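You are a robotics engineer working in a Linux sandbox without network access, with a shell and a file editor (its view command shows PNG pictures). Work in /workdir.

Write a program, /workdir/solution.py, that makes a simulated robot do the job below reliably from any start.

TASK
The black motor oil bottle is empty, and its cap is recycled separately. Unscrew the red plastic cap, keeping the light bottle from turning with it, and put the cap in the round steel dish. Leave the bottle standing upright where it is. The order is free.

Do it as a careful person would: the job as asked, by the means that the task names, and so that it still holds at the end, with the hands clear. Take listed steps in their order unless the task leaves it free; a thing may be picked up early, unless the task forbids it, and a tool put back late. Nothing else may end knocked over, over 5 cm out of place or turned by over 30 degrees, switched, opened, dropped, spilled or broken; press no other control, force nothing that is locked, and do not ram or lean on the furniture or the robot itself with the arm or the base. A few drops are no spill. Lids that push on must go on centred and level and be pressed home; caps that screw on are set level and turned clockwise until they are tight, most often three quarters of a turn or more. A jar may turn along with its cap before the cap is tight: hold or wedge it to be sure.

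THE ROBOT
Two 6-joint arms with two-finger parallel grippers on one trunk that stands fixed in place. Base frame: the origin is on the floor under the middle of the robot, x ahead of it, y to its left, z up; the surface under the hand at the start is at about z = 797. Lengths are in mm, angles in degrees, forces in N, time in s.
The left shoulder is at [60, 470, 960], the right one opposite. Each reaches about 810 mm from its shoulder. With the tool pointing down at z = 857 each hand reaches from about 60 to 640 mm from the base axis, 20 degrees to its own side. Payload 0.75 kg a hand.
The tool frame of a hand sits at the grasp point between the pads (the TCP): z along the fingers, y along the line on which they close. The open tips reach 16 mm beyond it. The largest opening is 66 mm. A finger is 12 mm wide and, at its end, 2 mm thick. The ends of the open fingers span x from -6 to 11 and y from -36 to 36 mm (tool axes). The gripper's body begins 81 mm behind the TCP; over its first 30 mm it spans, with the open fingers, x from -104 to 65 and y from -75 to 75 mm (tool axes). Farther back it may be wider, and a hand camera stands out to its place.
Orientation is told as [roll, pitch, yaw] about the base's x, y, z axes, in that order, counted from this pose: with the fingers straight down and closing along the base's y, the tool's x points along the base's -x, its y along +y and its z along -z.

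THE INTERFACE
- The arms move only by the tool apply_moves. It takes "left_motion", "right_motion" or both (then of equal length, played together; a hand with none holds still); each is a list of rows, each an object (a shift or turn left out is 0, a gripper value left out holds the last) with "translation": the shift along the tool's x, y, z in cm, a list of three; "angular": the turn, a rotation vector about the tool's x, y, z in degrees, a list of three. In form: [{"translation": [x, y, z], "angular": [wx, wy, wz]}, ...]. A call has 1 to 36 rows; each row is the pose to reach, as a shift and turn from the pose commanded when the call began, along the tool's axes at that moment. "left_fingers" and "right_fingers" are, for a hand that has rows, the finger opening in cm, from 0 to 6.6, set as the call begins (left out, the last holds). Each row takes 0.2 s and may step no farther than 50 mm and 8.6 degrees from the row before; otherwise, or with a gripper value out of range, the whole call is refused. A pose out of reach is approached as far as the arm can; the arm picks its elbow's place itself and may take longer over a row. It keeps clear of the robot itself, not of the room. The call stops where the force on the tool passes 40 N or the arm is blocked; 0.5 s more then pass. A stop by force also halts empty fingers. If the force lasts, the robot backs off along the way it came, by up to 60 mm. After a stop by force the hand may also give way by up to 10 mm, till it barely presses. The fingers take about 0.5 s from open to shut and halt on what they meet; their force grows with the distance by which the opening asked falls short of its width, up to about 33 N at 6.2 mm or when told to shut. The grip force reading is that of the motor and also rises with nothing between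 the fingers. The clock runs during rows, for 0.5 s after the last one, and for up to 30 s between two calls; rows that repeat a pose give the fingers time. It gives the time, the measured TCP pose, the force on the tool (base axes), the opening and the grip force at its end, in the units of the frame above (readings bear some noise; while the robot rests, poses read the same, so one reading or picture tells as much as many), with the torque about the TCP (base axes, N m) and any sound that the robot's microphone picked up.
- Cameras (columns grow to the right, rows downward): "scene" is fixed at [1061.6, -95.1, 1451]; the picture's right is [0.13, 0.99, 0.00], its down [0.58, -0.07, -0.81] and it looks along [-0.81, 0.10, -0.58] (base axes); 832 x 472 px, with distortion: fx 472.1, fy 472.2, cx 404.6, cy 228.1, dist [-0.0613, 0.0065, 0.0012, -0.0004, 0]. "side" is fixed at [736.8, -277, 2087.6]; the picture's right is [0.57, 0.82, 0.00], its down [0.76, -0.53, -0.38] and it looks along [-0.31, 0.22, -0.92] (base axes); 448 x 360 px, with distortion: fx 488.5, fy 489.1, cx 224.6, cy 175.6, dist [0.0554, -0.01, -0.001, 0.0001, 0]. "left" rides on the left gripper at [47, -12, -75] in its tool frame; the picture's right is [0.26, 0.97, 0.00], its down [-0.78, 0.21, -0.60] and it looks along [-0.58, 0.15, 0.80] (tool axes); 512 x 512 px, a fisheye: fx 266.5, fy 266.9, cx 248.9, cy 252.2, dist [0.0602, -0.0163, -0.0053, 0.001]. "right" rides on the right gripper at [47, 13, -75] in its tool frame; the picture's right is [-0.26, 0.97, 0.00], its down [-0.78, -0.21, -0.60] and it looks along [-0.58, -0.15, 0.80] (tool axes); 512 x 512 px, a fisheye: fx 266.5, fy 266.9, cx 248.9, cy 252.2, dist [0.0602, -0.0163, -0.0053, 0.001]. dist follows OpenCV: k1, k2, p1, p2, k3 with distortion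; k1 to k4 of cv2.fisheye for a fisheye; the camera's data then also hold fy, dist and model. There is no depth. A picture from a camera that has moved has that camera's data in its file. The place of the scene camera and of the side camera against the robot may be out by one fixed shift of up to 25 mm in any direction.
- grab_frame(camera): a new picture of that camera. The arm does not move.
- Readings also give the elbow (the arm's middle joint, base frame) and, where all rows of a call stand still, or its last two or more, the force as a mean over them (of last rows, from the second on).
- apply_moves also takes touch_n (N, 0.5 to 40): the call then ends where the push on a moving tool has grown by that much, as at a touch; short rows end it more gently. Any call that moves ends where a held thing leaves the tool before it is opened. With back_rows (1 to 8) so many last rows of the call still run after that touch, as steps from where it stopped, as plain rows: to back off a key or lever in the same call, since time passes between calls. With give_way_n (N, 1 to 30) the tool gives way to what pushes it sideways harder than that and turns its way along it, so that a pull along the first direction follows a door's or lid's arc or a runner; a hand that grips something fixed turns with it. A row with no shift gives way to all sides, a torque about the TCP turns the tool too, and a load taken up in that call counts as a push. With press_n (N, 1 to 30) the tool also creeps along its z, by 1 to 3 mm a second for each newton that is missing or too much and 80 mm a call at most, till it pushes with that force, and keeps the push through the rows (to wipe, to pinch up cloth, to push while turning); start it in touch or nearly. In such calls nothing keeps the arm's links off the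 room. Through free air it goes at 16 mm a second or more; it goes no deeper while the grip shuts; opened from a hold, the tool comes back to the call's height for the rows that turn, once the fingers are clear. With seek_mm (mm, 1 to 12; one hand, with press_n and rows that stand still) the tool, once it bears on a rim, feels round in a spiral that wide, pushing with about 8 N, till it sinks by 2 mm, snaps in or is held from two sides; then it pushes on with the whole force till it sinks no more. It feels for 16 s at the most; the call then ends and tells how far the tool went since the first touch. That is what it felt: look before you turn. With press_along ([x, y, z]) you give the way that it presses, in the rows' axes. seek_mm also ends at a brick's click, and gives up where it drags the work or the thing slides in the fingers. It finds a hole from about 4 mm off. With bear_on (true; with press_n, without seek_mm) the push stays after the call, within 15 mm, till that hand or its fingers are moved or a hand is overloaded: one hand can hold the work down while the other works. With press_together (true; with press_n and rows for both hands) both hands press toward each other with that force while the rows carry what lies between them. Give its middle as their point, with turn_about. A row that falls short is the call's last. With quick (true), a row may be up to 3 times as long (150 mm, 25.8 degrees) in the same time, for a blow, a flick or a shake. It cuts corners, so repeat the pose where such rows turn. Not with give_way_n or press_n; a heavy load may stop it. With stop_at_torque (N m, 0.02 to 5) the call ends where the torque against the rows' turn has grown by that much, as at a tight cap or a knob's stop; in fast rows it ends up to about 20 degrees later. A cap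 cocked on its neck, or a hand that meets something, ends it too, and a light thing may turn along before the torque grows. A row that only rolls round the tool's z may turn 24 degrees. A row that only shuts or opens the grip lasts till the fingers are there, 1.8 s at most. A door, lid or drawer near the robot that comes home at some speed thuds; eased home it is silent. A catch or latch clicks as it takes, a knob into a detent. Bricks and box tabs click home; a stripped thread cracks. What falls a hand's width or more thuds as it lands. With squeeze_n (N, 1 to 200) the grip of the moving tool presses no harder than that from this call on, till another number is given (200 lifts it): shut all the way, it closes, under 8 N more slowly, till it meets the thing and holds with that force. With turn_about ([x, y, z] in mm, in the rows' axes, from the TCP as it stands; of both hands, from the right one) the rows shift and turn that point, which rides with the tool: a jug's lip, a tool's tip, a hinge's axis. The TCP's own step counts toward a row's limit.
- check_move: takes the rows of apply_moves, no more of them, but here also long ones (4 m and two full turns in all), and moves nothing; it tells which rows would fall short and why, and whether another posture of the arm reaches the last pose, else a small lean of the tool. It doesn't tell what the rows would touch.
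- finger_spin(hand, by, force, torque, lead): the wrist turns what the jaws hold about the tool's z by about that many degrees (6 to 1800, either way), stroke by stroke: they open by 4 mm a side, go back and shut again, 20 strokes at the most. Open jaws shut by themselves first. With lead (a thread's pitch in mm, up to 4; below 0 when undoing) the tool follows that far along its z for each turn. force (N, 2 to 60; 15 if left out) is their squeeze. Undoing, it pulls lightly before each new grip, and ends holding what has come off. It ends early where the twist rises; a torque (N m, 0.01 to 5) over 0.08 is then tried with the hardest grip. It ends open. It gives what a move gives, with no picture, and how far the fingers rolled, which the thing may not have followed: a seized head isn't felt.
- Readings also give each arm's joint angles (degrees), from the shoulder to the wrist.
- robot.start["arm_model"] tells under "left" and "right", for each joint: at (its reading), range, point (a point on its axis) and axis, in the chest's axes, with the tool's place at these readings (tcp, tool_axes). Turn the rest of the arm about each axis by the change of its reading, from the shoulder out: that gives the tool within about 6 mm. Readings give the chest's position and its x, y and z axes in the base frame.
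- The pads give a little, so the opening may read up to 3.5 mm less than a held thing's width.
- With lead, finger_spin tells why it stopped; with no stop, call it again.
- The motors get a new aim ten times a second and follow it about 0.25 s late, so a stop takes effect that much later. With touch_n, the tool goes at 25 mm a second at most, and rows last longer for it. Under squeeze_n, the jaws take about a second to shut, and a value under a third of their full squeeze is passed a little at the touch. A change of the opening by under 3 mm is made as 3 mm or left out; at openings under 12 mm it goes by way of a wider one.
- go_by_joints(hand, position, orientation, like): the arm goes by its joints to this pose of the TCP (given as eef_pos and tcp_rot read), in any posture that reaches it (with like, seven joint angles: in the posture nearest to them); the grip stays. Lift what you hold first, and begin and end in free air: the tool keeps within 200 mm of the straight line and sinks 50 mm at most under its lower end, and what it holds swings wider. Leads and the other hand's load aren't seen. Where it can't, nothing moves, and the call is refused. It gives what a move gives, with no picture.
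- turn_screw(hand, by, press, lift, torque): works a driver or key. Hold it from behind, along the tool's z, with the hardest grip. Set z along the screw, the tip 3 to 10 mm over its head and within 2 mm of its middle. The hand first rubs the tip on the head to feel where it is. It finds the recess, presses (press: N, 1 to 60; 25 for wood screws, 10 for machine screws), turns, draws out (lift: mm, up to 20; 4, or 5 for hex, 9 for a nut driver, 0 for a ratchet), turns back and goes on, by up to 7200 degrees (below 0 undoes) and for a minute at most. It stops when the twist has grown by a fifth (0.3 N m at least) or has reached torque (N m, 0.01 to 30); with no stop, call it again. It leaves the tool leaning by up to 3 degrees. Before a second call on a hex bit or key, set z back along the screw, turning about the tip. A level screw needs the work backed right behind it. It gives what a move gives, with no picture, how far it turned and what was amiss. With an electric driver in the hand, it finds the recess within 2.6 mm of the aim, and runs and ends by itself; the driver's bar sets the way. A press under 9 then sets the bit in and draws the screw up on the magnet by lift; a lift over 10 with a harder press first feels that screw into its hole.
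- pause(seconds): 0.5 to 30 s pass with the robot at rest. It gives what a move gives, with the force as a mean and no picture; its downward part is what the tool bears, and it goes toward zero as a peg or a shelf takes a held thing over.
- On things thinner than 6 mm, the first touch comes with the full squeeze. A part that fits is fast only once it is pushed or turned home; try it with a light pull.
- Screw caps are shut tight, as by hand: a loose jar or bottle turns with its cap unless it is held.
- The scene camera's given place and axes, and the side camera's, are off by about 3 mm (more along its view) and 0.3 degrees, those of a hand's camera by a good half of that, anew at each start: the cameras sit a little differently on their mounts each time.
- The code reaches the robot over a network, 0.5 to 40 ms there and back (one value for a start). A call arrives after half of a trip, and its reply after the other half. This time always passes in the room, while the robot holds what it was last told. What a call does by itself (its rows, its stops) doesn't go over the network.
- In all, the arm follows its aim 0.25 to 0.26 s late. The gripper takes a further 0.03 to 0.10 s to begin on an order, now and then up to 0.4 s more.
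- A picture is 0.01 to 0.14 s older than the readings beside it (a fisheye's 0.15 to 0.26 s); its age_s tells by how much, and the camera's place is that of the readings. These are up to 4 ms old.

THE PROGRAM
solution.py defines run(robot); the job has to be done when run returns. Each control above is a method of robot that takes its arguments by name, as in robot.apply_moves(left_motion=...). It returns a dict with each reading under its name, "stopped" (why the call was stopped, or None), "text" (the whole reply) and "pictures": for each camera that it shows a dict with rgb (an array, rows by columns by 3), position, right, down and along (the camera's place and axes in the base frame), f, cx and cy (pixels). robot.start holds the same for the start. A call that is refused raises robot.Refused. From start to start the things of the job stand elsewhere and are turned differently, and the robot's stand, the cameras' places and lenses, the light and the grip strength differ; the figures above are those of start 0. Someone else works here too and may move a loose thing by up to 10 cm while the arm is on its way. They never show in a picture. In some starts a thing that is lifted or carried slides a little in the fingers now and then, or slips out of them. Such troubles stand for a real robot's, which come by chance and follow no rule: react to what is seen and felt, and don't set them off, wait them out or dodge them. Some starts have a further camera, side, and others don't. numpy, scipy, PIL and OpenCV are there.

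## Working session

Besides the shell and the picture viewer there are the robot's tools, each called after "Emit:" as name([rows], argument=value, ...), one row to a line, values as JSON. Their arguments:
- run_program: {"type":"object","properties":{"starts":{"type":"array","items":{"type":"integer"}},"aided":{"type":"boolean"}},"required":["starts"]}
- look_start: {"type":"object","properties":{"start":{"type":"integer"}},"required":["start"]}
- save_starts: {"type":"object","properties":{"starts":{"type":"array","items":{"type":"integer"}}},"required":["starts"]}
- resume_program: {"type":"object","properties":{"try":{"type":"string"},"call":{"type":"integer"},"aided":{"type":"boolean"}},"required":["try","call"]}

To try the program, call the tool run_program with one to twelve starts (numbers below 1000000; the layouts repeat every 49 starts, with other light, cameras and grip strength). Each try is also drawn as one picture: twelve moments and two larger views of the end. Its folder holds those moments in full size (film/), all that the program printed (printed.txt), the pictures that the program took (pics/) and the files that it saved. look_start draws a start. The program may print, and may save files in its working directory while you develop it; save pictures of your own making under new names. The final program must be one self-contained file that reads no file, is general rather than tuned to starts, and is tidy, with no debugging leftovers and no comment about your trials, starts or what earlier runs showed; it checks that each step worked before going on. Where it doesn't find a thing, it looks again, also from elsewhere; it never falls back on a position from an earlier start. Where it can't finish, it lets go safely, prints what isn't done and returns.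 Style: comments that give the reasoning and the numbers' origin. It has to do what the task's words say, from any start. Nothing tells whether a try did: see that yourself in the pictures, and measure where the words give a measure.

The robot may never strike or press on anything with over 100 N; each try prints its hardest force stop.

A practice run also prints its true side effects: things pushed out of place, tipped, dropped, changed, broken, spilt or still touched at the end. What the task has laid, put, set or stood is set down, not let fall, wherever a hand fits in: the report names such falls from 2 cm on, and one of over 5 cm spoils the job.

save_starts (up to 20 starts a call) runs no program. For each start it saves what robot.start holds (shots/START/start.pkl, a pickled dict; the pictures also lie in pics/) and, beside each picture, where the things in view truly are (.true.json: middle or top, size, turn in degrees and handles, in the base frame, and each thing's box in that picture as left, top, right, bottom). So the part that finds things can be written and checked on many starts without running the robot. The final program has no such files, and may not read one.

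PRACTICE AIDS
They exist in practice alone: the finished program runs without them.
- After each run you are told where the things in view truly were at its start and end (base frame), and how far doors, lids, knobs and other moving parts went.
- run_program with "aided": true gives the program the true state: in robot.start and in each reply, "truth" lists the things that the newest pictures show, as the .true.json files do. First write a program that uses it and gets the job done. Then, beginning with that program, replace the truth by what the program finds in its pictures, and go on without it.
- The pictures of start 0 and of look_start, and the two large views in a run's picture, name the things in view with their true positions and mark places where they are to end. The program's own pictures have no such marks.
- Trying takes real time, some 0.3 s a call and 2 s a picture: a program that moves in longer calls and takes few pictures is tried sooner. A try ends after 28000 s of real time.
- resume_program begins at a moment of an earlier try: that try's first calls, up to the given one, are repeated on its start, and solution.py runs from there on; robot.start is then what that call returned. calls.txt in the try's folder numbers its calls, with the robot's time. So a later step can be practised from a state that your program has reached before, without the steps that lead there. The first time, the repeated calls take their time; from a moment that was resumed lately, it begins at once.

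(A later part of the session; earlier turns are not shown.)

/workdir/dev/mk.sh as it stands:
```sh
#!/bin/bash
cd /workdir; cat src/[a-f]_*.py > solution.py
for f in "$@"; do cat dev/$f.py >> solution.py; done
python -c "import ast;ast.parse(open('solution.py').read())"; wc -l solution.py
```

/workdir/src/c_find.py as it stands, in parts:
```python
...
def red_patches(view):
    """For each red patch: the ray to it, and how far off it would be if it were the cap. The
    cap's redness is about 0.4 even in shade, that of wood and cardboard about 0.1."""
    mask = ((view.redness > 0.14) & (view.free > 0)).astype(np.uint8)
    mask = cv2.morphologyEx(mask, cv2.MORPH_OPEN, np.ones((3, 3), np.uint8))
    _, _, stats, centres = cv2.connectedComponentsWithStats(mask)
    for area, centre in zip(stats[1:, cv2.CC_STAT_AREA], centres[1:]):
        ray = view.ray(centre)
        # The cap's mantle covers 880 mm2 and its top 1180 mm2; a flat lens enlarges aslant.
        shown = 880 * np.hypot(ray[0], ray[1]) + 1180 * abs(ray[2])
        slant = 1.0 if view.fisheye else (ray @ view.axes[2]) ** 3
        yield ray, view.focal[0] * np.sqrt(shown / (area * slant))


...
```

```bash
cd /workdir && cat src/e_plan.py
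```

```text
# ----------------------------------------------------------------------------------------
# Grips, and planning round the things
# ----------------------------------------------------------------------------------------

def column(value):
    return np.asarray(value, float)[..., None]


def excess(value):
    return np.maximum(value, 0)


def first(items):
    """The first of the items, if there is any, to loop over."""
    return itertools.islice(items, 1)


def bottle_grip(place, azimuth, lean, below, back=0.0):
    """The tool's pose on the bottle whose cap is at `place`, `back` mm before it gets there.
    The pads lie on the flat faces, 28 mm short of the axis and `below` the cap."""
    rotation = aim(azimuth, lean)
    return (place - column(below) * UP - 28 * heading(azimuth) - column(back) * rotation[..., 2],
            rotation)


def cap_grip(place, azimuth, lean, back=0.0):
    """The same for the cap. The TCP stays a little high and short, so that the fingertips
    end about level with the cap's lower edge."""
    rotation = aim(azimuth, lean)
    return place + 2 * UP - (2 + column(back)) * rotation[..., 2], rotation


def tip_depth(lean):
    """How far the fingertips (16 mm beyond the TCP, 11 mm to its side) lie under the TCP."""
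    return 16 * np.cos(np.radians(lean)) + 11 * np.sin(np.radians(lean))


def table_grip(foot, azimuth, lean):
    """The pose on a cap that rests at `foot`: the last 16 mm of the pads take it, with the
    fingertips 2 mm clear of the table."""
    reach = 8 * np.sin(np.radians(lean)) * heading(azimuth)
    return foot + (tip_depth(lean) + 2) * UP - reach, aim(azimuth, lean)


def descent(azimuth):
    """The way back up from the table, per mm of height. It leans back by 20 degrees, which
    keeps the landing place in the camera's sight."""
    return UP - 0.36 * heading(azimuth)


def look_at(target, azimuth, lean, distance):
    """A pose whose camera, 47 mm beside the tool's axis, has `target` clear of the fingers."""
    rotation = aim(azimuth, lean)
    return target - column(distance) * rotation[..., 2] - 47 * rotation[..., 0], rotation


def combinations(*choices):
    """All combinations of the choices, as one column for each."""
    return np.array(list(itertools.product(*choices)), float).T[..., None]


# Gaps to keep from [table, robot's stand, bottle, dish, other arm]; ANY allows a touch. The
# tools that lie about are up to 45 mm tall, and the hand is up to 10 mm from where it reads.
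ANY = -1000
TRAVEL_GAPS = np.array([70, 25, 30, 30, 30])
GAPS_TO_HOLD = [ANY, 15, ANY, 12, 20], [30, 15, ANY, 12, 20]  # for the fingers, for the rest
GAPS_TO_TURN = [ANY, 15, ANY, 12, 18], [45, 15, 10, 12, 18]
GAPS_AT_TABLE = [ANY, 15, 25, 2, 25], [8, 15, 25, 2, 25]
GAPS_TO_LOOK = [70, 25, 15, 30, 30], [70, 25, 15, 30, 30]

# Each hand before its own shoulder, pointing down, 110 mm over the cap's height.
PARKED = np.array([15.0, -25.0, 100.0, 0.0, 100.0, 0.0])
STAND_OFF = 72.0  # open fingers end 20 mm short of the bottle here
CAP_LIFT = 40.0  # the cap is 22 mm deep
BEST_LEAN = 40.0  # of a hand on the cap: it reaches far, and still fits into the dish
LANDING = np.array([115.0, 60.0, 30.0, 0.0])  # heights by which a hand comes down to the table

Plan = namedtuple("Plan", "cost holder hold hold_joints shift capper stroke stroke_joints")


class Room:
    """What is known of the things' places, and ways for the arms that keep clear of them.

    Choices are weighed by costs, counted in degrees off the best grip. On that scale a handover
    costs 70, and moving the bottle 120 and more."""

    def __init__(self, arms):
        self.arms = arms
        self.bottle = None  # (middle of the shut cap, azimuth of the long side)
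        self.doubt = 0.0  # how far the bottle may be from there
        self.dish = None  # middle of its floor
        self.views = []  # of the fixed cameras, with the arms parked
        self.setbacks = 0

    def other(self, arm):
        return self.arms[arm is self.arms[0]]

    def ranked(self, options):
        """Options by their cost, which comes first in each. After a setback the order is
        loosened, so that the next try does not go the very same way."""
        costs = np.array([option[0] for option in options])
        chance = np.random.default_rng(self.setbacks).random(len(costs))
        costs += min(10 * self.setbacks, 40) * chance
        return [options[i] for i in np.argsort(costs)]

    def gaps(self, arm, joints, opening, shift=0.0, other=None):
        """The gaps from each of the arm's balls to the five obstacles, with the bottle moved
        by `shift` and the other arm at the joints `other` if these are given."""
        middles, radii = arm.balls(joints, opening)
        z = middles[..., 2]
        # The stand's top plate and the arm's own foot, measured in the scene pictures.
        stand = np.minimum(box_distance(middles, (-100, 0, 745), (250, 605, 100)),
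                           box_distance(middles, arm.shoulder - 50 * UP, (55, 55, 85)))
        if self.bottle is None:
            bottle = z - (CAP_Z + CAP_HALF_HEIGHT)
        else:
            local = (middles - self.bottle[0] - shift) @ about(2, self.bottle[1])
            # Boxes round its body, shoulder and cap: half length, half width and top.
            steps = (58.5, 27.5, -56), (46, 24, -40), (30, 22, -24), (20, 20, 11)
            bottle = np.min([box_distance(local, (0, 0, top - 115), (a, b, 115))
                             for a, b, top in steps], axis=0) - self.doubt
        dish = np.full(z.shape, np.inf)
        if self.dish is not None:
            dish = np.hypot(length(middles[..., :2] - self.dish[:2]) - DISH_RADIUS,
                            excess(z - DISH_FLOOR_Z - DISH_DEPTH))
        second = self.other(arm)
        others, other_radii = second.balls(second.joints if other is None else other, OPEN)
        apart = (length(middles[..., None, :] - others) - other_radii).min(axis=-1)
        return np.stack([z - TABLE_Z, stand, bottle, dish, apart], axis=-1) - radii[:, None]

    def ways(self, arm, paths, costs, needs, opening=OPEN, **situation):
        """Of these paths (poses in an array of paths by moments), those that the arm can
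        follow with the gaps `needs`, best first, as (cost, index, joints along the path)."""
        found = []
        for bend in (1.0, -1.0):
            joints = arm.solve(paths, bend)
            inside = np.minimum(joints - JOINT_LOW, JOINT_HIGH - joints).min(axis=1)
            # A straight wrist would have to whirl, and a stretched arm feels and places badly.
            straightest = np.abs(joints[..., 4]).min(axis=1)
            whirl = np.abs(np.diff(joints, axis=1)).max(axis=(1, 2), initial=0)
            cost = (np.ravel(costs) + 0.25 * excess(58 - joints[..., 2].min(axis=1)) ** 2
                    + 2 * excess(25 - straightest) + 2 * excess(10 - inside).sum(axis=1)
                    + 0.05 * np.abs(joints[:, 0] - arm.joints).sum(axis=1))
            possible = (inside.min(axis=1) > 0) & (straightest > 10) & (whirl < 45)
            found += [(cost[i], i, joints[i]) for i in np.flatnonzero(possible)]
        for cost, index, joints in self.ranked(found):
            gaps = self.gaps(arm, joints, opening, **situation)
            fingers, rest = np.split(gaps, [FINGER_COUNT], axis=1)
            if (fingers > needs[0]).all() and (rest > needs[1]).all():
                yield cost, index, joints

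    def route(self, arm, goal):
        """The shortest clear run of straight joint moves to `goal`, found among detours with
        the arm swung, raised and folded. Near its ends, which may lie close to something, the
        gaps need only grow by a quarter of the way gone."""
        start = arm.joints
        detours = np.zeros((125, 6))
        detours[:, :3] = list(itertools.product((0, -12, 12, -30, 30), (0, -8, -18, -32, -50),
                                                (0, -15, 15, -35, 35)))
        middle = (start + goal) / 2
        bases = (middle, middle), (start, goal), (start, start), (goal, goal)
        corners = np.array([[start, early + detour, late + detour, goal]
                            for detour in detours for early, late in bases])
        inner = corners[:, 1:3]
        corners = corners[((inner > JOINT_LOW - 3) & (inner < JOINT_HIGH + 3)).all(axis=(1, 2))]
        joints = np.concatenate([np.linspace(corners[:, i], corners[:, i + 1], 24, axis=1)
                                 for i in range(3)], axis=1)
        tips = arm.tool(joints)[0]
        gone = np.cumsum(length(np.diff(tips, axis=1, prepend=tips[:, :1])), axis=1)
        for i in np.argsort(gone[:, -1], kind="stable"):
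            gaps = self.gaps(arm, joints[i], arm.opening).min(axis=1)
            near_ends = np.minimum(gaps[0] + column(gone[i]) / 4,
                                   gaps[-1] + column(gone[i, -1] - gone[i]) / 4)
            if (gaps > np.minimum(TRAVEL_GAPS, near_ends) - 4).all():
                return corners[i]
        raise Trouble(f"there is no clear way for the {arm.side} arm")

    def travel(self, arm, goal, watch=None):
        """Follows a route in pieces short enough that the robot adds no detour of its own.
        `watch`, if given, is called before every 40 mm."""
        corners = self.route(arm, goal)
        turns = np.diff(corners, axis=0)
        if np.allclose(turns[0], turns[2]) and not turns[1].any():
            corners = corners[[0, 3]]
        for start, end in zip(corners, corners[1:]):
            pieces = np.max(np.abs(end - start) / (45, 45, 45, 90, 60, 90))
            if watch:
                pieces = max(pieces, length(arm.tool(end)[0] - arm.tool(start)[0]) / 40)
            for joints in np.linspace(start, end, int(np.ceil(pieces - 0.02)) + 1)[1:]:
                if watch:
                    watch()
                arm.jump(joints)

    def park(self, arm):
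        if np.abs(arm.joints - PARKED).max() > 3:
            self.travel(arm, PARKED)

    def bare(self, places):
        """Which of these places a fixed camera has shown as bare table."""
        places = places * (1, 1, 0) + TABLE_Z * UP
        shown = [shows_table(view, places, self.dish) for view in self.views]
        return np.any(shown, axis=0) & (length(places - self.dish) > DISH_RADIUS + 10)

    def holds(self, arm, shift):
        """Ways to take the bottle from either narrow side and carry it by `shift`. Half way up
        the hand clears the dish; held lower and flatter, the other hand can pass over it."""
        place, yaw = self.bottle
        azimuth, lean, below = combinations((yaw, yaw + 180), (75, 62, 87), (104, 118))
        back, carried = np.array([(STAND_OFF, STAND_OFF / 2, 0, 0, 0), (0, 0, 0, 0.5, 1)])
        paths = bottle_grip(place + column(carried) * shift, azimuth + 0 * back, lean, below, back)
        costs = np.abs(lean - 75) + 0.7 * (below - 104)
        for cost, i, joints in self.ways(arm, paths, costs, GAPS_TO_HOLD, other=PARKED):
            yield cost, (azimuth[i, 0], lean[i, 0], below[i, 0]), joints

    def strokes(self, arm, shift, holder_joints):
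        """Ways to come in at a stroke's end, swing to its start and back, and lift the cap.
        Long strokes save regrips."""
        place = self.bottle[0] + shift
        middles = azimuth_of(place - arm.shoulder) + np.arange(-75, 76, 15)
        middle, sweep, lean = combinations(middles, (75, 55, 40), (BEST_LEAN, 30, 48, 56, 66))
        part = np.array([0.5, 0.5, 0.25, 0, -0.25, -0.5, -0.25, 0, 0.25, 0.5, 0.5])
        back, up = np.zeros((2, len(part)))
        back[0], up[-1] = STAND_OFF, CAP_LIFT
        paths = cap_grip(place + column(up) * UP, middle + part * sweep, lean, back)
        costs = 0.8 * np.abs(lean - BEST_LEAN) + 0.5 * (75 - sweep)
        ways = self.ways(arm, paths, costs, GAPS_TO_TURN, shift=shift, other=holder_joints)
        for cost, i, joints in ways:
            yield cost, (middle[i, 0] + sweep[i, 0] * np.array([-0.5, 0.5]), lean[i, 0]), joints

    def landings(self, arm, places, costs, lean_held, square_to=None, **situation):
        """Ways to come down on one of `places` (the cap's middle) from a look at it. A cap set
        down less than 25 degrees off the lean at which it was taken rocks flat by itself. One
        that lies on its side is taken along or across its axis, `square_to`."""
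        index, turned, lean = combinations(range(len(places)), (0, -20, 20, -40, 40),
                                           np.arange(10, 71, 6))
        place, costs = places[index.astype(int)], costs[index.astype(int)]
        azimuth = azimuth_of(place - arm.shoulder) + turned
        paths = cap_grip(place + column(LANDING) * descent(azimuth), azimuth + 0 * LANDING, lean)
        tilt = np.abs(lean - lean_held)
        costs = costs + 0.1 * np.abs(turned) + 0.5 * tilt + 3 * excess(tilt - 20)
        if square_to is not None:
            costs = costs + 2 * np.abs(wrap(azimuth - square_to, 90))
        for cost, i, joints in self.ways(arm, paths, costs, GAPS_AT_TABLE, AJAR, **situation):
            yield cost, (place[i, 0], azimuth[i, 0], lean[i, 0]), joints

    def dish_landings(self, arm, lean_held, **situation):
        """A far dish is reached on its near side, where its rim may stop the slanted hand a few
        millimetres above the floor."""
        nearer, higher = combinations((0, 10, 20, 30), (0, 5, 10, 15))
        places = (self.dish + (CAP_HALF_HEIGHT + higher) * UP
                  - nearer * heading(azimuth_of(self.dish - arm.shoulder)))
        costs = np.ravel(0.5 * nearer + 5 * higher)
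        return self.landings(arm, places, costs, lean_held, **situation)

    def dish_costs(self, arm, lean_held):
        """What it costs for this hand to put the cap in the dish, and to hand it over for that."""
        own, other = (next(self.dish_landings(hand, lean, other=PARKED), [np.inf])[0]
                      for hand, lean in ((arm, lean_held), (self.other(arm), BEST_LEAN)))
        return own, other + 70

    def handover_landings(self, arm, lean_held):
        """Bare table, 70 mm round, on which the other hand will reach the cap with ease: some
        630 mm from a shoulder at most, and with room for a hand beside the bottle."""
        x, y = combinations(np.arange(250, 650, 25), np.arange(-300, 301, 25))
        places = np.hstack([x, y, 0 * x + TABLE_Z + CAP_HALF_HEIGHT])
        ring = heading(np.arange(0, 360, 20))
        disc = np.concatenate([radius * ring for radius in (15, 35, 55, 70)])
        bare = self.bare(places[:, None] + disc).mean(axis=1)
        costs = 600 * (1 - bare) + 0.5 * (excess(length(places - self.other(arm).shoulder) - 620)
                                          + excess(length(places - arm.shoulder) - 640)
                                          + excess(190 - length((places - self.bottle[0])[:, :2])))
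        best = [i for i in np.argsort(costs)[:25] if bare[i] > 0.9]
        return self.landings(arm, places[best], costs[best], lean_held) if best else iter(())

    def shifts(self, capper):
        """Short ways over bare table that bring the bottle nearer to the capper, with costs."""
        place, yaw = self.bottle
        x, y = combinations(np.linspace(-70, 70, 9), np.linspace(-40, 40, 5))
        foot = np.hstack([x, y, 0 * x]) @ about(2, yaw).T
        for distance, turned in itertools.product(np.arange(20, 181, 20), (0, -25, 25, -50, 50)):
            shift = distance * heading(azimuth_of(capper.shoulder - place) + turned)
            swept = np.concatenate([foot + part * shift for part in (0.5, 1)])
            # The table under the bottle and in its shade cannot be judged, and is free anyway.
            new = box_distance(swept @ about(2, yaw), 0, (85, 55, 1)) > 0
            bare = self.bare(place + swept[new]).mean() if new.any() else 1.0
            if bare > 0.6:
                yield 120 + 0.4 * distance + 200 * (1 - bare), shift

    def plan(self):
        """Who holds the bottle and who turns the cap. Best is that the hand that reaches the
        dish turns it; next, that the cap is handed over by way of the table; only where the
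        arms cannot both reach the bottle, or only at full stretch (a cost over 170), is it
        drawn nearer, and put back afterwards."""
        plans = []
        for shifting in (False, True):
            for capper in self.arms:
                holder = self.other(capper)
                delivery = min(*self.dish_costs(capper, BEST_LEAN), 500)
                for extra, shift in self.shifts(capper) if shifting else [(0, np.zeros(3))]:
                    for hold_cost, hold, joints in self.holds(holder, shift):
                        for cost, stroke, way in first(self.strokes(capper, shift, joints[-1])):
                            plans.append(Plan(delivery + extra + hold_cost + cost, holder, hold,
                                              joints[0], shift, capper, stroke, way[0]))
            if any(shifting or plan.cost < 170 for plan in plans):
                return self.ranked(plans)[0]
        return None
```

```bash
cd /workdir && cat src/f_job.py
```

```text
# ----------------------------------------------------------------------------------------
# The job
# ----------------------------------------------------------------------------------------

class Sighting(namedtuple("Sighting", "place yaw skew")):
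    """A thing as one hand finds it. The hand truly points some degrees off its reading;
    `skew` turns the read direction into the true one. It shows in how far an upright thing
    seems to lean, and holds for the present posture only."""

    @classmethod
    def of(cls, fit, arm):
        tcp, (place, rotation) = arm.pose[0], fit.pose
        skew = turn(np.degrees(np.cross(rotation[:, 2], UP)))
        return cls(tcp + skew @ (place - tcp), azimuth_of(skew @ rotation[:, 0]), skew)

    def seeming(self, arm):
        """The pose in which the thing should show to this hand's camera."""
        tcp = arm.pose[0]
        return tcp + (self.place - tcp) @ self.skew, self.skew.T @ about(2, self.yaw)

    def as_read(self, pose):
        """What the readings have to be for the hand to be truly in this pose."""
        return pose[0], self.skew.T @ pose[1]


# A free cap in a hand: the arm, its lean at the grip, and the cap's pose in the tool's frame.
Carried = namedtuple("Carried", "arm lean held")
# Postures from which the hand's camera overlooks the table, well above the bottle.
LOOKOUTS = [np.array([swing, 0.0, 70.0, 0.0, 95.0, 0.0]) for swing in (58, 30, 78)]
ON_BOTTLE, ON_TABLE, IN_DISH = "on the bottle", "on the table", "in the dish"


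class Job:
    def __init__(self, robot):
        self.robot = robot
        readings = dict(robot.start)
        self.arms = [Arm(robot, side, readings) for side in ("left", "right")]
        self.room = Room(self.arms)
        self.cameras = [name for name in ("scene", "side") if name in robot.start["pictures"]]
        self.hold = None  # (arm, where it took the bottle, its sighting) while the bottle is held
        self.carried = None  # while the free cap is held
        self.ways_out = {}  # for a hand that is in among the things: a place to back out to
        self.cap_was_off = False
        self.loose_cap = None
        self.dish_in_sight = False
        self.bottle_stands = True

    # -- Looking -------------------------------------------------------------------------

    def fixed_views(self):
        return [View(self.robot.grab_frame(camera=name)["pictures"][name]) for name in self.cameras]

    def glance(self, views):
        """Notes the things that these views show; gives where the cap is, or None."""
        dishes = [find_dish(view) for view in views]
        if surest(dishes):
            self.room.dish = at_height(surest(dishes).pose[0], DISH_FLOOR_Z)
            self.dish_in_sight = True
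        if self.carried:
            return None
        bottle = surest(map(find_bottle, views))
        if bottle:
            self.room.bottle = at_height(bottle.pose[0], CAP_Z), azimuth_of(bottle.pose[1][:, 0])
            self.room.doubt = 25.0  # the fixed cameras' shift
            return ON_BOTTLE
        if not self.cap_was_off:
            return None
        # Dish and cap are compared within one view, so that the camera's error drops out.
        for view, dish in zip(views, dishes):
            spots = red_spots(view, dish.pose[0][2] + CAP_HALF_HEIGHT) if dish else []
            if any(length((spot - dish.pose[0])[:2]) < FLOOR_RADIUS for spot in spots):
                return IN_DISH
        self.loose_cap = closest(map(find_loose_cap, views))
        return ON_TABLE if self.loose_cap else None

    def look_round(self):
        """Finds the dish and, unless it is in a hand, the cap: first with the fixed cameras,
        then also with each hand's camera from several places."""
        self.dish_in_sight = False
        self.room.views = self.fixed_views()
        found = self.glance(self.room.views)
        for posture, arm in itertools.product(LOOKOUTS, reversed(self.arms)):
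            if self.dish_in_sight and (found or self.carried):
                break
            if not (self.carried and arm is self.carried.arm):
                self.room.travel(arm, posture)
                found = self.glance(self.fixed_views() + [arm.view()]) or found
                self.room.park(arm)
        if not (self.dish_in_sight and (found or self.carried)):
            raise Trouble(f"the {'cap' if self.dish_in_sight else 'dish'} is not to be seen")
        return found

    def sight_bottle(self, arm, expected):
        """Looks at the shut bottle with this hand. A hand's readings are off by up to 25 mm from
        one posture to another; what goes well beyond that means that the bottle was moved."""
        fit = find_bottle(arm.view(), expected.seeming(arm))
        if fit is None:
            raise Trouble(f"the {arm.side} hand does not see the bottle")
        seen = Sighting.of(fit, arm)
        seen = seen._replace(yaw=expected.yaw + wrap(seen.yaw - expected.yaw, 180))
        if not self.hold:
            self.room.bottle, self.room.doubt = (at_height(seen.place, CAP_Z), seen.yaw), 0.0
        if length(seen.place - expected.place) > (60 if self.hold else 45):
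            raise Trouble("the bottle is not where it was")
        return seen

    def check_unmoved(self):
        """A red spot that is gone may only be hidden by the hand. If a new one shows near by
        as well, the bottle has been moved, perhaps into the hand's way."""
        def missing(spots, others):
            return [spot for spot in spots if length(spot - self.room.bottle[0]) < 140
                    and all(length(spot - other) > 25 for other in others)]

        for views in zip(self.room.views, self.fixed_views()):
            before, now = (red_spots(view, CAP_Z) for view in views)
            if missing(before, now) and missing(now, before):
                raise Trouble("the bottle has been moved")

    # -- Holding the bottle --------------------------------------------------------------

    def survey(self, arm, azimuth):
        """A close look, with the whole hand above the cap's height in case the bottle has been
        moved, and from about the side on which the hand will then come down."""
        place, yaw = self.room.bottle
        turned, lean = combinations(np.arange(-180, 180, 20), (50, 38, 26))
        paths = look_at(place - 97 * UP, azimuth + turned, lean, 122 / np.cos(np.radians(lean)))
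        costs = 0.5 * np.abs(turned) + (50 - lean)
        ways = self.room.ways(arm, paths, costs, GAPS_TO_LOOK)
        for _, _, joints in itertools.islice(ways, 0, 9, 4):  # three that are not too much alike
            self.room.travel(arm, joints[0])
            try:
                return self.sight_bottle(arm, Sighting(place, yaw, np.eye(3)))
            except Trouble as trouble:
                print(f"Looking again: {trouble}.")
                if self.room.bottle[0] is not place:  # it was seen, but elsewhere
                    break
        raise Trouble("the bottle has to be found anew")

    def choose_plan(self):
        """Plans from the fixed cameras, then again after a close look by the hand that is to
        hold, since what the arms can reach turns on a centimetre or two."""
        plan, surveyor = self.room.plan(), None
        for _ in range(2):
            nearest = min(self.arms, key=lambda arm: length(self.room.bottle[0] - arm.shoulder))
            arm = plan.holder if plan else nearest
            if arm is surveyor:
                break
            if surveyor:
                self.room.park(surveyor)
            towards = azimuth_of(self.room.bottle[0] - arm.shoulder)
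            self.survey(arm, plan.hold[0] if plan else towards)
            plan, surveyor = self.room.plan(), arm
        if plan is None:
            raise Trouble("the arms cannot both reach the bottle as it stands")
        self.room.park(plan.capper)
        return plan

    def take_bottle(self, plan):
        """Grips the bottle across its thin side, so that it cannot turn with the cap."""
        arm, (azimuth, lean, below) = plan.holder, plan.hold
        self.room.travel(arm, plan.hold_joints, self.check_unmoved)
        self.ways_out[arm] = arm.goal[0]
        seen = Sighting(self.room.bottle[0], azimuth, np.eye(3))

        def grip(back):
            return seen.as_read(bottle_grip(seen.place, seen.yaw, lean, below, back))

        # The fingers have 5 mm to spare on either side. They are lined up 40 mm before the
        # grip, at the bottle's rounded edge, and only then go in.
        for _ in range(5):
            seen = self.sight_bottle(arm, seen)
            if abs(seen.yaw - azimuth) > 15:
                raise Trouble("the bottle has been turned")
            self.ways_out[arm] = grip(STAND_OFF)[0]
            off = (grip(40)[0] - arm.pose[0]) @ arm.pose[1]
            if abs(off[1]) < 2 and length(off) < 6 and angle_between(grip(0), arm.pose) < 3:
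                break
            if abs(off[1]) > 7:
                arm.reach(grip(STAND_OFF))
            else:
                arm.reach(grip(40), 8)
        else:
            raise Trouble("the fingers do not line up with the bottle")
        arm.reach(grip(0), 6)
        self.hold = arm, arm.goal, seen
        arm.fingers(0)
        self.check_hold()
        if plan.shift.any():
            self.move_bottle(arm.goal[0] + plan.shift)
            self.check_hold()

    def check_hold(self):
        """The pads read 54 mm on the flat faces; more means that the bottle is askew in them."""
        opening = self.hold[0].opening
        if not 50 < opening < 59:
            raise Trouble(f"the bottle is not held squarely (opening {opening:.0f} mm)")

    def move_bottle(self, position):
        """Carries the held bottle, just clear of the table, till the TCP is at `position`."""
        arm, (taken_at, rotation), seen = self.hold
        for target, step in ((arm.goal[0] + 8 * UP, 3), (position + 8 * UP, 7), (position, 2)):
            arm.check_arrival(arm.line((target, rotation), step, touching=True), 12)
        self.room.bottle = at_height(seen.place + position - taken_at, CAP_Z), seen.yaw

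    def release_bottle(self):
        """Leaves the bottle where it was taken, and looks whether it stands there."""
        arm, (position, rotation), seen = self.hold
        try:
            if length(arm.goal[0] - position) > 10 and 45 < arm.opening < 64:
                self.move_bottle(position)
            # The pulls on the cap may have left it hanging a little, so it is seated first.
            arm.line((arm.goal[0] - 2 * UP, rotation), 2, touching=True)
        finally:
            self.hold = None
            arm.fingers(OPEN)
            self.ways_out[arm] += arm.goal[0] - position
        self.back_out(arm)
        expected = seen._replace(place=at_height(self.room.bottle[0], seen.place[2]))
        fit = fit_in(arm.view(), OPEN_BOTTLE, expected.seeming(arm), 5)
        self.bottle_stands = fit.share > 0.4

    # -- Unscrewing ----------------------------------------------------------------------

    def unscrew(self, plan):
        """Turns the cap stroke by stroke, with a look before each grip, and lifts it off."""
        arm, ((begin, last), lean) = plan.capper, plan.stroke
        self.room.travel(arm, plan.stroke_joints)
        self.ways_out[arm] = arm.goal[0]
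        end = self.sight_bottle(arm, Sighting(*self.room.bottle, np.eye(3)))
        arm.reach(end.as_read(cap_grip(end.place, last, lean, 30)))
        end = self.sight_bottle(arm, end)
        arm.reach(end.as_read(cap_grip(end.place, last, lean)), 8)
        self.ways_out[arm] = arm.goal[0] + CAP_LIFT * UP

        def arc():
            """Anticlockwise from above, 5 degrees to a row. The hand's error changes along
            the way, so it is blended between the sightings at the two ends."""
            poses = []
            for part in np.linspace(0, 1, int((last - begin) / 5) + 1):
                azimuth = begin + part * (last - begin)
                ends = (seen.as_read(cap_grip(seen.place, azimuth, lean)) for seen in (start, end))
                poses.append(between(*ends, part))
            return poses

        start = None
        for _ in range(int(1440 / (last - begin))):  # no cap's thread is longer than four turns
            end = self.sight_bottle(arm, end)
            start = start or end
            arm.check_arrival(arm.follow(arc()[::-1]), 10)
            start = self.sight_bottle(arm, start)
            arm.reach(arc()[0])
            arm.fingers(0)
            if not self.has_cap(arm):
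                raise Trouble(f"the fingers missed the cap (opening {arm.opening:.0f} mm)")
            stopped = arm.follow(arc()[1:], touching=True)
            # A free cap would fall from opened fingers, so the pull comes before all else.
            if self.comes_off(arm, plan.holder):
                held = seen_from(cap_grip(np.zeros(3), 0, lean), (np.zeros(3), np.eye(3)))
                self.carried, self.cap_was_off = Carried(arm, lean, held), True
                self.back_out(arm)
                return
            arm.fingers(OPEN)
            self.check_hold()
            if stopped:
                raise Trouble(f"a stroke was stopped ({stopped})")
        raise Trouble("the cap turns but does not come off")

    @staticmethod
    def has_cap(arm):
        """The pads read 38 mm across the cap, and 21 mm from face to face."""
        return 17 < arm.opening < 46

    def comes_off(self, arm, holder):
        """A light pull; the arms give about 1 mm to a newton. While the thread holds, both hands
        rise alike, but for up to 8 mm of play. A free cap lets them part by most of the pull."""
        position, rotation = arm.goal
        apart = arm.pose[0][2] - holder.pose[0][2]
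        for pull, least in ((13, 5), (24, 15)):
            arm.line((position + pull * UP, rotation), 4, touching=True)
            if arm.pose[0][2] - holder.pose[0][2] - apart < least:
                arm.line((position, rotation), 6, touching=True)
                return False
        self.check_hold()
        return True

    # -- Carrying the cap ----------------------------------------------------------------

    def pick_up(self):
        """Takes the cap from the table, with the hand that has the easier way on to the dish."""
        lying = self.loose_cap.pose
        on_side = abs(lying[1][2, 2]) < 0.7
        half_height = CAP_RADIUS if on_side else CAP_HALF_HEIGHT
        square_to = azimuth_of(lying[1][:, 2]) if on_side else None
        place = at_height(lying[0], TABLE_Z + half_height)
        ways = [(cost + min(*self.room.dish_costs(arm, grip[2]), 500), arm, grip, joints)
                for arm in self.arms for cost, grip, joints
                in first(self.room.landings(arm, place[None], np.zeros(1), BEST_LEAN, square_to))]
        if not ways:
            raise Trouble("the cap lies where no hand can take it")
        _, arm, (_, azimuth, lean), joints = min(ways, key=lambda way: way[0])
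        self.room.travel(arm, joints[0])
        self.ways_out[arm] = arm.goal[0]
        for height in (55, 20, 0):
            fit = find_loose_cap(arm.view(), lying)
            if fit is None or length(fit.pose[0] - lying[0]) > 45:
                raise Trouble("the cap is not where it lay")
            lying = fit.pose
            seen = Sighting(lying[0], 0, np.eye(3)) if on_side else Sighting.of(fit, arm)
            # The table's height as this hand reads it; the cap may also lie on the mat or a tool.
            level = np.clip(seen.place[2] - half_height, TABLE_Z - 15, TABLE_Z + 25)
            foot = at_height(seen.place, level)
            pose = seen.as_read(table_grip(foot + height * descent(azimuth), azimuth, lean))
            arm.check_arrival(arm.line(pose, 8 if height else 3, touching=not height), 10)
        # Fingers that bear on the table do not shut, so a lag is given back first.
        lag = arm.pose[0][2] - pose[0][2]
        if lag > 2:
            arm.line((pose[0] + lag * UP, pose[1]), touching=True)
        arm.fingers(0)
        if not self.has_cap(arm):
            raise Trouble("the fingers missed the cap")
        self.carried = Carried(arm, lean, seen_from(arm.pose, lying))
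        self.back_out(arm)

    def check_cap(self):
        if not self.has_cap(self.carried.arm):
            raise Trouble("the cap has slipped out of the fingers")

    def hover(self, landings):
        """Brings the cap over the best of these landings; gives that, and the hand's view."""
        arm, lean_held, held = self.carried
        self.check_cap()
        way = next(landings(arm, lean_held), None)
        if way is None and self.hold:
            holder = self.hold[0]
            self.release_bottle()
            self.room.park(holder)
            return self.hover(landings)
        if way is None:
            raise Trouble("there is no clear way to set the cap down")
        self.room.travel(arm, way[2][0])
        view = arm.view()
        self.check_cap()
        self.carried = Carried(arm, lean_held, find_held_cap(view, arm.pose, held))
        return way[1], view

    def deliver(self):
        """Sets the held cap in the dish, or else on the table for the other hand."""
        arm = self.carried.arm
        own, handed_over = self.room.dish_costs(arm, self.carried.lean)
        if min(own, handed_over) == np.inf:
            raise Trouble("no hand reaches into the dish")
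        if handed_over < own:
            return self.set_down(*self.hover(self.room.handover_landings)[0])
        # The landing is planned anew until the dish is found about where the plan had it.
        for tolerance in (8, 12, 16, 20):
            (place, azimuth, lean), view = self.hover(self.room.dish_landings)
            fit = find_dish(view, self.room.dish)
            if fit:
                seen = Sighting.of(fit, arm).place
            elif fit := surest(map(find_dish, self.fixed_views())):
                seen = at_height(fit.pose[0], DISH_FLOOR_Z)  # coarser, but there are 40 mm to spare
            else:
                raise Trouble("the dish is not to be seen")
            change = seen - self.room.dish
            self.room.dish = at_height(seen, DISH_FLOOR_Z)
            if length(change[:2]) < tolerance:
                return self.set_down(place + np.clip(change, -20, 20), azimuth, lean)
        raise Trouble("the dish does not stay in one place")

    def set_down(self, place, azimuth, lean):
        """Lowers the cap on `place`, 3 mm at a time, till the soft arm lags behind its command.
        That tells the touch better than the force does, which the joints' friction swamps."""
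        arm, _, held = self.carried
        rotation, way_up = aim(azimuth, lean), descent(azimuth)
        offset, level = rotation @ held[0], min(abs((rotation @ held[1])[2, 2]), 1)
        cap_depth = CAP_HALF_HEIGHT * level + CAP_RADIUS * np.sqrt(1 - level**2) - offset[2]
        depth = max(cap_depth, tip_depth(lean))  # cap or fingertips, whichever touch first
        position = at_height(place - offset, place[2] - CAP_HALF_HEIGHT + depth)
        self.ways_out[arm] = position + LANDING[0] * way_up
        arm.reach((position + 22 * way_up, rotation))
        for height in range(6, -16, -3):
            stopped = arm.line((position + height * UP, rotation), 4, touching=True)
            if height == 6:
                free_lag = min(arm.pose[0][2] - arm.goal[0][2], 2)
            if stopped or arm.pose[0][2] - arm.goal[0][2] - free_lag > 2.5:
                break
        self.check_cap()
        if arm.pose[0][2] > position[2] + 15:
            raise Trouble("the hand met something on its way down")
        self.carried = None
        arm.fingers(AJAR)
        self.back_out(arm)

    # -- The whole -----------------------------------------------------------------------

    def back_out(self, arm):
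        if arm in self.ways_out:
            arm.check_arrival(arm.line((self.ways_out.pop(arm), arm.goal[1]), 8), 15)

    def withdraw(self):
        """Lets go of all but the free cap and parks both hands, the holding one last."""
        for arm in sorted(self.arms, key=lambda arm: bool(self.hold) and arm is self.hold[0]):
            if self.hold and arm is self.hold[0]:
                self.release_bottle()
            if self.carried and arm is self.carried.arm:
                arm.fingers(0)
                if not self.has_cap(arm):
                    self.carried = None
            elif arm.opening < 50:
                arm.fingers(OPEN)
            self.back_out(arm)
            self.room.park(arm)
            if arm.opening < OPEN - 3 and not (self.carried and arm is self.carried.arm):
                arm.fingers(OPEN)

    def round_of_work(self):
        """From parked arms and a fresh look to the cap's next resting place. True when done."""
        self.withdraw()
        where = self.look_round()
        if where == IN_DISH:
            return True
        if not self.carried and where == ON_BOTTLE:
            plan = self.choose_plan()
            self.take_bottle(plan)
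            self.unscrew(plan)
        elif not self.carried:
            self.pick_up()
        self.deliver()
        return False

    def give_up(self):
        """Sets a cap that is still held on the bare table, and takes the hands away."""
        try:
            if self.carried:
                self.set_down(*self.hover(self.room.handover_landings)[0])
            self.withdraw()
        except Trouble as trouble:
            print(f"The hands could not be taken clear: {trouble}.")


def run(robot):
    job = Job(robot)
    # Two rounds do it, three with a handover; the rest are for things moved or slipped.
    for _ in range(10):
        try:
            if job.round_of_work():
                print("The cap lies in the dish." if job.bottle_stands else
                      "The cap lies in the dish, but the bottle was not seen in its place.")
                return
        except Trouble as trouble:
            print(f"Starting afresh: {trouble}.")
            job.room.setbacks += 1
            job.glance(job.fixed_views())  # the way back has to clear a bottle that was moved
    job.give_up()
    print("Not done: the cap is " + ("off the bottle but not in the dish." if job.cap_was_off
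                                     else "still on the bottle."))
```

```bash
cd /workdir && python - <<'E'
p='src/c_find.py'
s=open(p).read()
a="cap's redness is about 0.4 even in shade, that of wood and cardboard about 0.1."
b="cap's redness is 0.25 or more even in shade, that of wood 0.1 at most."
assert a in s
open(p,'w').write(s.replace(a,b))
E
dev/mk.sh; grep -n -i -E "development|_FAULTS|trace|open\(|truth|debug|start [0-9]" solution.py; awk 'length>100' solution.py | wc -l; python -m pyflakes solution.py 2>&1 | head; tail -20 solution.py; md5sum solution.py
```

```text
1457 solution.py
0
python3.13: No module named pyflakes
        except Trouble as trouble:
            print(f"The hands could not be taken clear: {trouble}.")


def run(robot):
    job = Job(robot)
    # Two rounds do it, three with a handover; the rest are for things moved or slipped.
    for _ in range(10):
        try:
            if job.round_of_work():
                print("The cap lies in the dish." if job.bottle_stands else
                      "The cap lies in the dish, but the bottle was not seen in its place.")
                return
        except Trouble as trouble:
            print(f"Starting afresh: {trouble}.")
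            job.room.setbacks += 1
            job.glance(job.fixed_views())  # the way back has to clear a bottle that was moved
    job.give_up()
    print("Not done: the cap is " + ("off the bottle but not in the dish." if job.cap_was_off
                                     else "still on the bottle."))
4a253d4645cf4bc5abd04f890ede0890  solution.py
```

Emit:
run_program(starts=[61,62,63,64,65,66,67,68,69,70,71,72], aided=false)

```text
start 61: the program ran to its end; ended at 140 s after 121 calls; force stops 0; side effects: none; picture: runs/019_start61/film.png
truly, at the start (base frame, mm): motor oil bottle middle [474.0, 51.0, 908.0], turned 138.0 degrees; lid middle [474.0, 51.0, 1012.0], turned 138.0 degrees; steel parts dish middle [656.0, -195.0, 818.0], turned 17.0 degrees
truly, at the end (base frame, mm): motor oil bottle middle [476.0, 49.0, 908.0], turned 138.0 degrees; lid middle [656.0, -195.0, 822.0], turned 38.0 degrees; steel parts dish middle [655.0, -196.0, 818.0], turned 19.0 degrees
truly, parts that move: lockout tail cap turns from 0 (shut) to 90 (open) degrees: 0 at the start, 0 to 0 on the way, 0 at the end
The cap lies in the dish.

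start 62: the program ran to its end; ended at 141 s after 116 calls; force stops 0; side effects: none; picture: runs/019_start62/film.png
truly, at the start (base frame, mm): motor oil bottle middle [281.0, 69.0, 908.0], turned -155.0 degrees; lid middle [281.0, 69.0, 1012.0], turned -155.0 degrees; steel parts dish middle [637.0, 20.0, 818.0], turned -82.0 degrees; sponge middle [610.0, 180.0, 813.0]
truly, at the end (base frame, mm): motor oil bottle middle [280.0, 71.0, 909.0], turned -155.0 degrees; lid middle [637.0, 24.0, 822.0], turned 172.0 degrees; steel parts dish middle [637.0, 20.0, 818.0], turned -82.0 degrees
truly, parts that move: lockout tail cap turns from 0 (shut) to 90 (open) degrees: 0 at the start, 0 to 0 on the way, 0 at the end
The cap lies in the dish.

start 63: the program ran to its end; ended at 138 s after 115 calls; force stops 0; side effects: none; picture: runs/019_start63/film.png
truly, at the start (base frame, mm): motor oil bottle middle [452.0, -9.0, 908.0], turned 0.0 degrees; lid middle [452.0, -9.0, 1012.0], turned 0.0 degrees; steel parts dish middle [639.0, -125.0, 818.0], turned 86.0 degrees
truly, at the end (base frame, mm): motor oil bottle middle [453.0, -13.0, 908.0], turned 0.0 degrees; lid middle [640.0, -125.0, 822.0], turned -108.0 degrees; steel parts dish middle [639.0, -125.0, 818.0], turned 86.0 degrees
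truly, parts that move: lockout tail cap turns from 0 (shut) to 90 (open) degrees: 0 at the start, 0 to 0 on the way, 0 at the end
The cap lies in the dish.

start 64: the program ran to its end; ended at 193 s after 145 calls; force stops 0; side effects: none; picture: runs/019_start64/film.png
truly, at the start (base frame, mm): motor oil bottle middle [456.0, 163.0, 908.0], turned 20.0 degrees; lid middle [456.0, 163.0, 1012.0], turned 20.0 degrees; steel parts dish middle [593.0, -94.0, 818.0], turned -139.0 degrees
truly, at the end (base frame, mm): motor oil bottle middle [458.0, 164.0, 908.0], turned 20.0 degrees; lid middle [595.0, -91.0, 822.0], turned -78.0 degrees; steel parts dish middle [593.0, -94.0, 818.0], turned -139.0 degrees
truly, parts that move: lockout tail cap turns from 0 (shut) to 90 (open) degrees: 0 at the start, 0 to 0 on the way, 0 at the end
The cap lies in the dish.

start 65: the program ran to its end; ended at 148 s after 130 calls; force stops 0; side effects: none; picture: runs/019_start65/film.png
truly, at the start (base frame, mm): motor oil bottle middle [438.0, 70.0, 908.0], turned -14.0 degrees; lid middle [438.0, 70.0, 1012.0], turned -14.0 degrees; steel parts dish middle [585.0, -164.0, 818.0], turned 163.0 degrees
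truly, at the end (base frame, mm): motor oil bottle middle [440.0, 72.0, 908.0], turned -15.0 degrees; lid middle [587.0, -165.0, 822.0], turned -112.0 degrees; steel parts dish middle [585.0, -164.0, 818.0], turned 163.0 degrees
truly, parts that move: flashlight button slides from 0 (shut) to 2 (open) mm: -0 at the start, -0 to -0 on the way, -0 at the end; lockout tail cap turns from 0 (shut) to 90 (open) degrees: 0 at the start, 0 to 0 on the way, 0 at the end
The cap lies in the dish.

start 66: the program ran to its end; ended at 185 s after 154 calls; force stops 0; side effects: none; picture: runs/019_start66/film.png
truly, at the start (base frame, mm): motor oil bottle middle [511.0, 73.0, 908.0], turned 50.0 degrees; lid middle [511.0, 73.0, 1012.0], turned 50.0 degrees; steel parts dish middle [643.0, -148.0, 818.0], turned 2.0 degrees
truly, at the end (base frame, mm): motor oil bottle middle [512.0, 75.0, 909.0], turned 49.0 degrees; lid middle [646.0, -146.0, 822.0], turned -66.0 degrees; steel parts dish middle [643.0, -148.0, 818.0], turned 3.0 degrees
truly, parts that move: lockout tail cap turns from 0 (shut) to 90 (open) degrees: 0 at the start, 0 to 0 on the way, 0 at the end; flashlight button slides from 0 (shut) to 2 (open) mm: -0 at the start, -0 to -0 on the way, -0 at the end
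The cap lies in the dish.

start 67: the program ran to its end; ended at 139 s after 116 calls; force stops 0; side effects: none; picture: runs/019_start67/film.png
truly, at the start (base frame, mm): motor oil bottle middle [427.0, 18.0, 908.0], turned -90.0 degrees; lid middle [427.0, 18.0, 1012.0], turned -90.0 degrees; steel parts dish middle [646.0, -218.0, 818.0], turned -79.0 degrees
truly, at the end (base frame, mm): motor oil bottle middle [426.0, 16.0, 908.0], turned -89.0 degrees; lid middle [646.0, -215.0, 822.0], turned 168.0 degrees; steel parts dish middle [646.0, -218.0, 818.0], turned -78.0 degrees
truly, parts that move: lockout tail cap turns from 0 (shut) to 90 (open) degrees: 0 at the start, 0 to 0 on the way, 0 at the end
The cap lies in the dish.

start 68: the program ran to its end; ended at 178 s after 146 calls; force stops 0; side effects: none; picture: runs/019_start68/film.png
truly, at the start (base frame, mm): motor oil bottle middle [452.0, 66.0, 908.0], turned -138.0 degrees; lid middle [452.0, 66.0, 1012.0], turned -138.0 degrees; steel parts dish middle [589.0, -111.0, 818.0], turned 177.0 degrees
truly, at the end (base frame, mm): motor oil bottle middle [453.0, 67.0, 909.0], turned -138.0 degrees; lid middle [587.0, -110.0, 822.0], turned 101.0 degrees; steel parts dish middle [589.0, -111.0, 818.0], turned 177.0 degrees
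truly, parts that move: flashlight button slides from 0 (shut) to 2 (open) mm: -0 at the start, -0 to -0 on the way, -0 at the end; lockout tail cap turns from 0 (shut) to 90 (open) degrees: 0 at the start, 0 to 0 on the way, 0 at the end
The cap lies in the dish.

start 69: the program ran to its end; ended at 138 s after 114 calls; force stops 0; side effects: none; picture: runs/019_start69/film.png
truly, at the start (base frame, mm): motor oil bottle middle [385.0, 39.0, 908.0], turned 51.0 degrees; lid middle [385.0, 39.0, 1012.0], turned 51.0 degrees; steel parts dish middle [583.0, -2.0, 818.0], turned -137.0 degrees; sponge middle [610.0, 180.0, 813.0]
truly, at the end (base frame, mm): motor oil bottle middle [389.0, 36.0, 909.0], turned 50.0 degrees; lid middle [570.0, -12.0, 822.0], turned -69.0 degrees; steel parts dish middle [584.0, -3.0, 818.0], turned -136.0 degrees
truly, parts that move: lockout tail cap turns from 0 (shut) to 90 (open) degrees: 0 at the start, 0 to 0 on the way, 0 at the end
The cap lies in the dish.

start 70: the program ran to its end; ended at 143 s after 122 calls; force stops 0; side effects: none; picture: runs/019_start70/film.png
truly, at the start (base frame, mm): motor oil bottle middle [423.0, 68.0, 908.0], turned -86.0 degrees; lid middle [423.0, 68.0, 1012.0], turned -86.0 degrees; steel parts dish middle [574.0, 23.0, 818.0], turned -149.0 degrees; sponge middle [610.0, 180.0, 813.0]
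truly, at the end (base frame, mm): motor oil bottle middle [422.0, 71.0, 909.0], turned -87.0 degrees; lid middle [569.0, 31.0, 822.0], turned -177.0 degrees; steel parts dish middle [574.0, 24.0, 818.0], turned -148.0 degrees
truly, parts that move: lockout tail cap turns from 0 (shut) to 90 (open) degrees: 0 at the start, 0 to 0 on the way, 0 at the end
The cap lies in the dish.

start 71: the program ran to its end; ended at 163 s after 144 calls; force stops 0; side effects: none; picture: runs/019_start71/film.png
truly, at the start (base frame, mm): motor oil bottle middle [429.0, 72.0, 908.0], turned 8.0 degrees; lid middle [429.0, 72.0, 1012.0], turned 8.0 degrees; steel parts dish middle [719.0, -158.0, 818.0], turned 12.0 degrees
truly, at the end (base frame, mm): motor oil bottle middle [431.0, 72.0, 909.0], turned 8.0 degrees; lid middle [711.0, -161.0, 822.0], turned -127.0 degrees; steel parts dish middle [719.0, -158.0, 818.0], turned 12.0 degrees
truly, parts that move: flashlight button slides from 0 (shut) to 2 (open) mm: -0 at the start, -0 to -0 on the way, -0 at the end; lockout tail cap turns from 0 (shut) to 90 (open) degrees: 0 at the start, 0 to 0 on the way, 0 at the end
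The cap lies in the dish.

start 72: the program ran to its end; ended at 163 s after 125 calls; force stops 0; side effects: none; picture: runs/019_start72/film.png
truly, at the start (base frame, mm): motor oil bottle middle [477.0, 188.0, 908.0], turned -171.0 degrees; lid middle [477.0, 188.0, 1012.0], turned -171.0 degrees; steel parts dish middle [647.0, -69.0, 818.0], turned -176.0 degrees
truly, at the end (base frame, mm): motor oil bottle middle [489.0, 191.0, 908.0], turned -171.0 degrees; lid middle [643.0, -77.0, 822.0], turned 60.0 degrees; steel parts dish middle [647.0, -69.0, 818.0], turned -176.0 degrees
truly, parts that move: lockout tail cap turns from 0 (shut) to 90 (open) degrees: 0 at the start, 0 to 0 on the way, 0 at the end
The cap lies in the dish.
```

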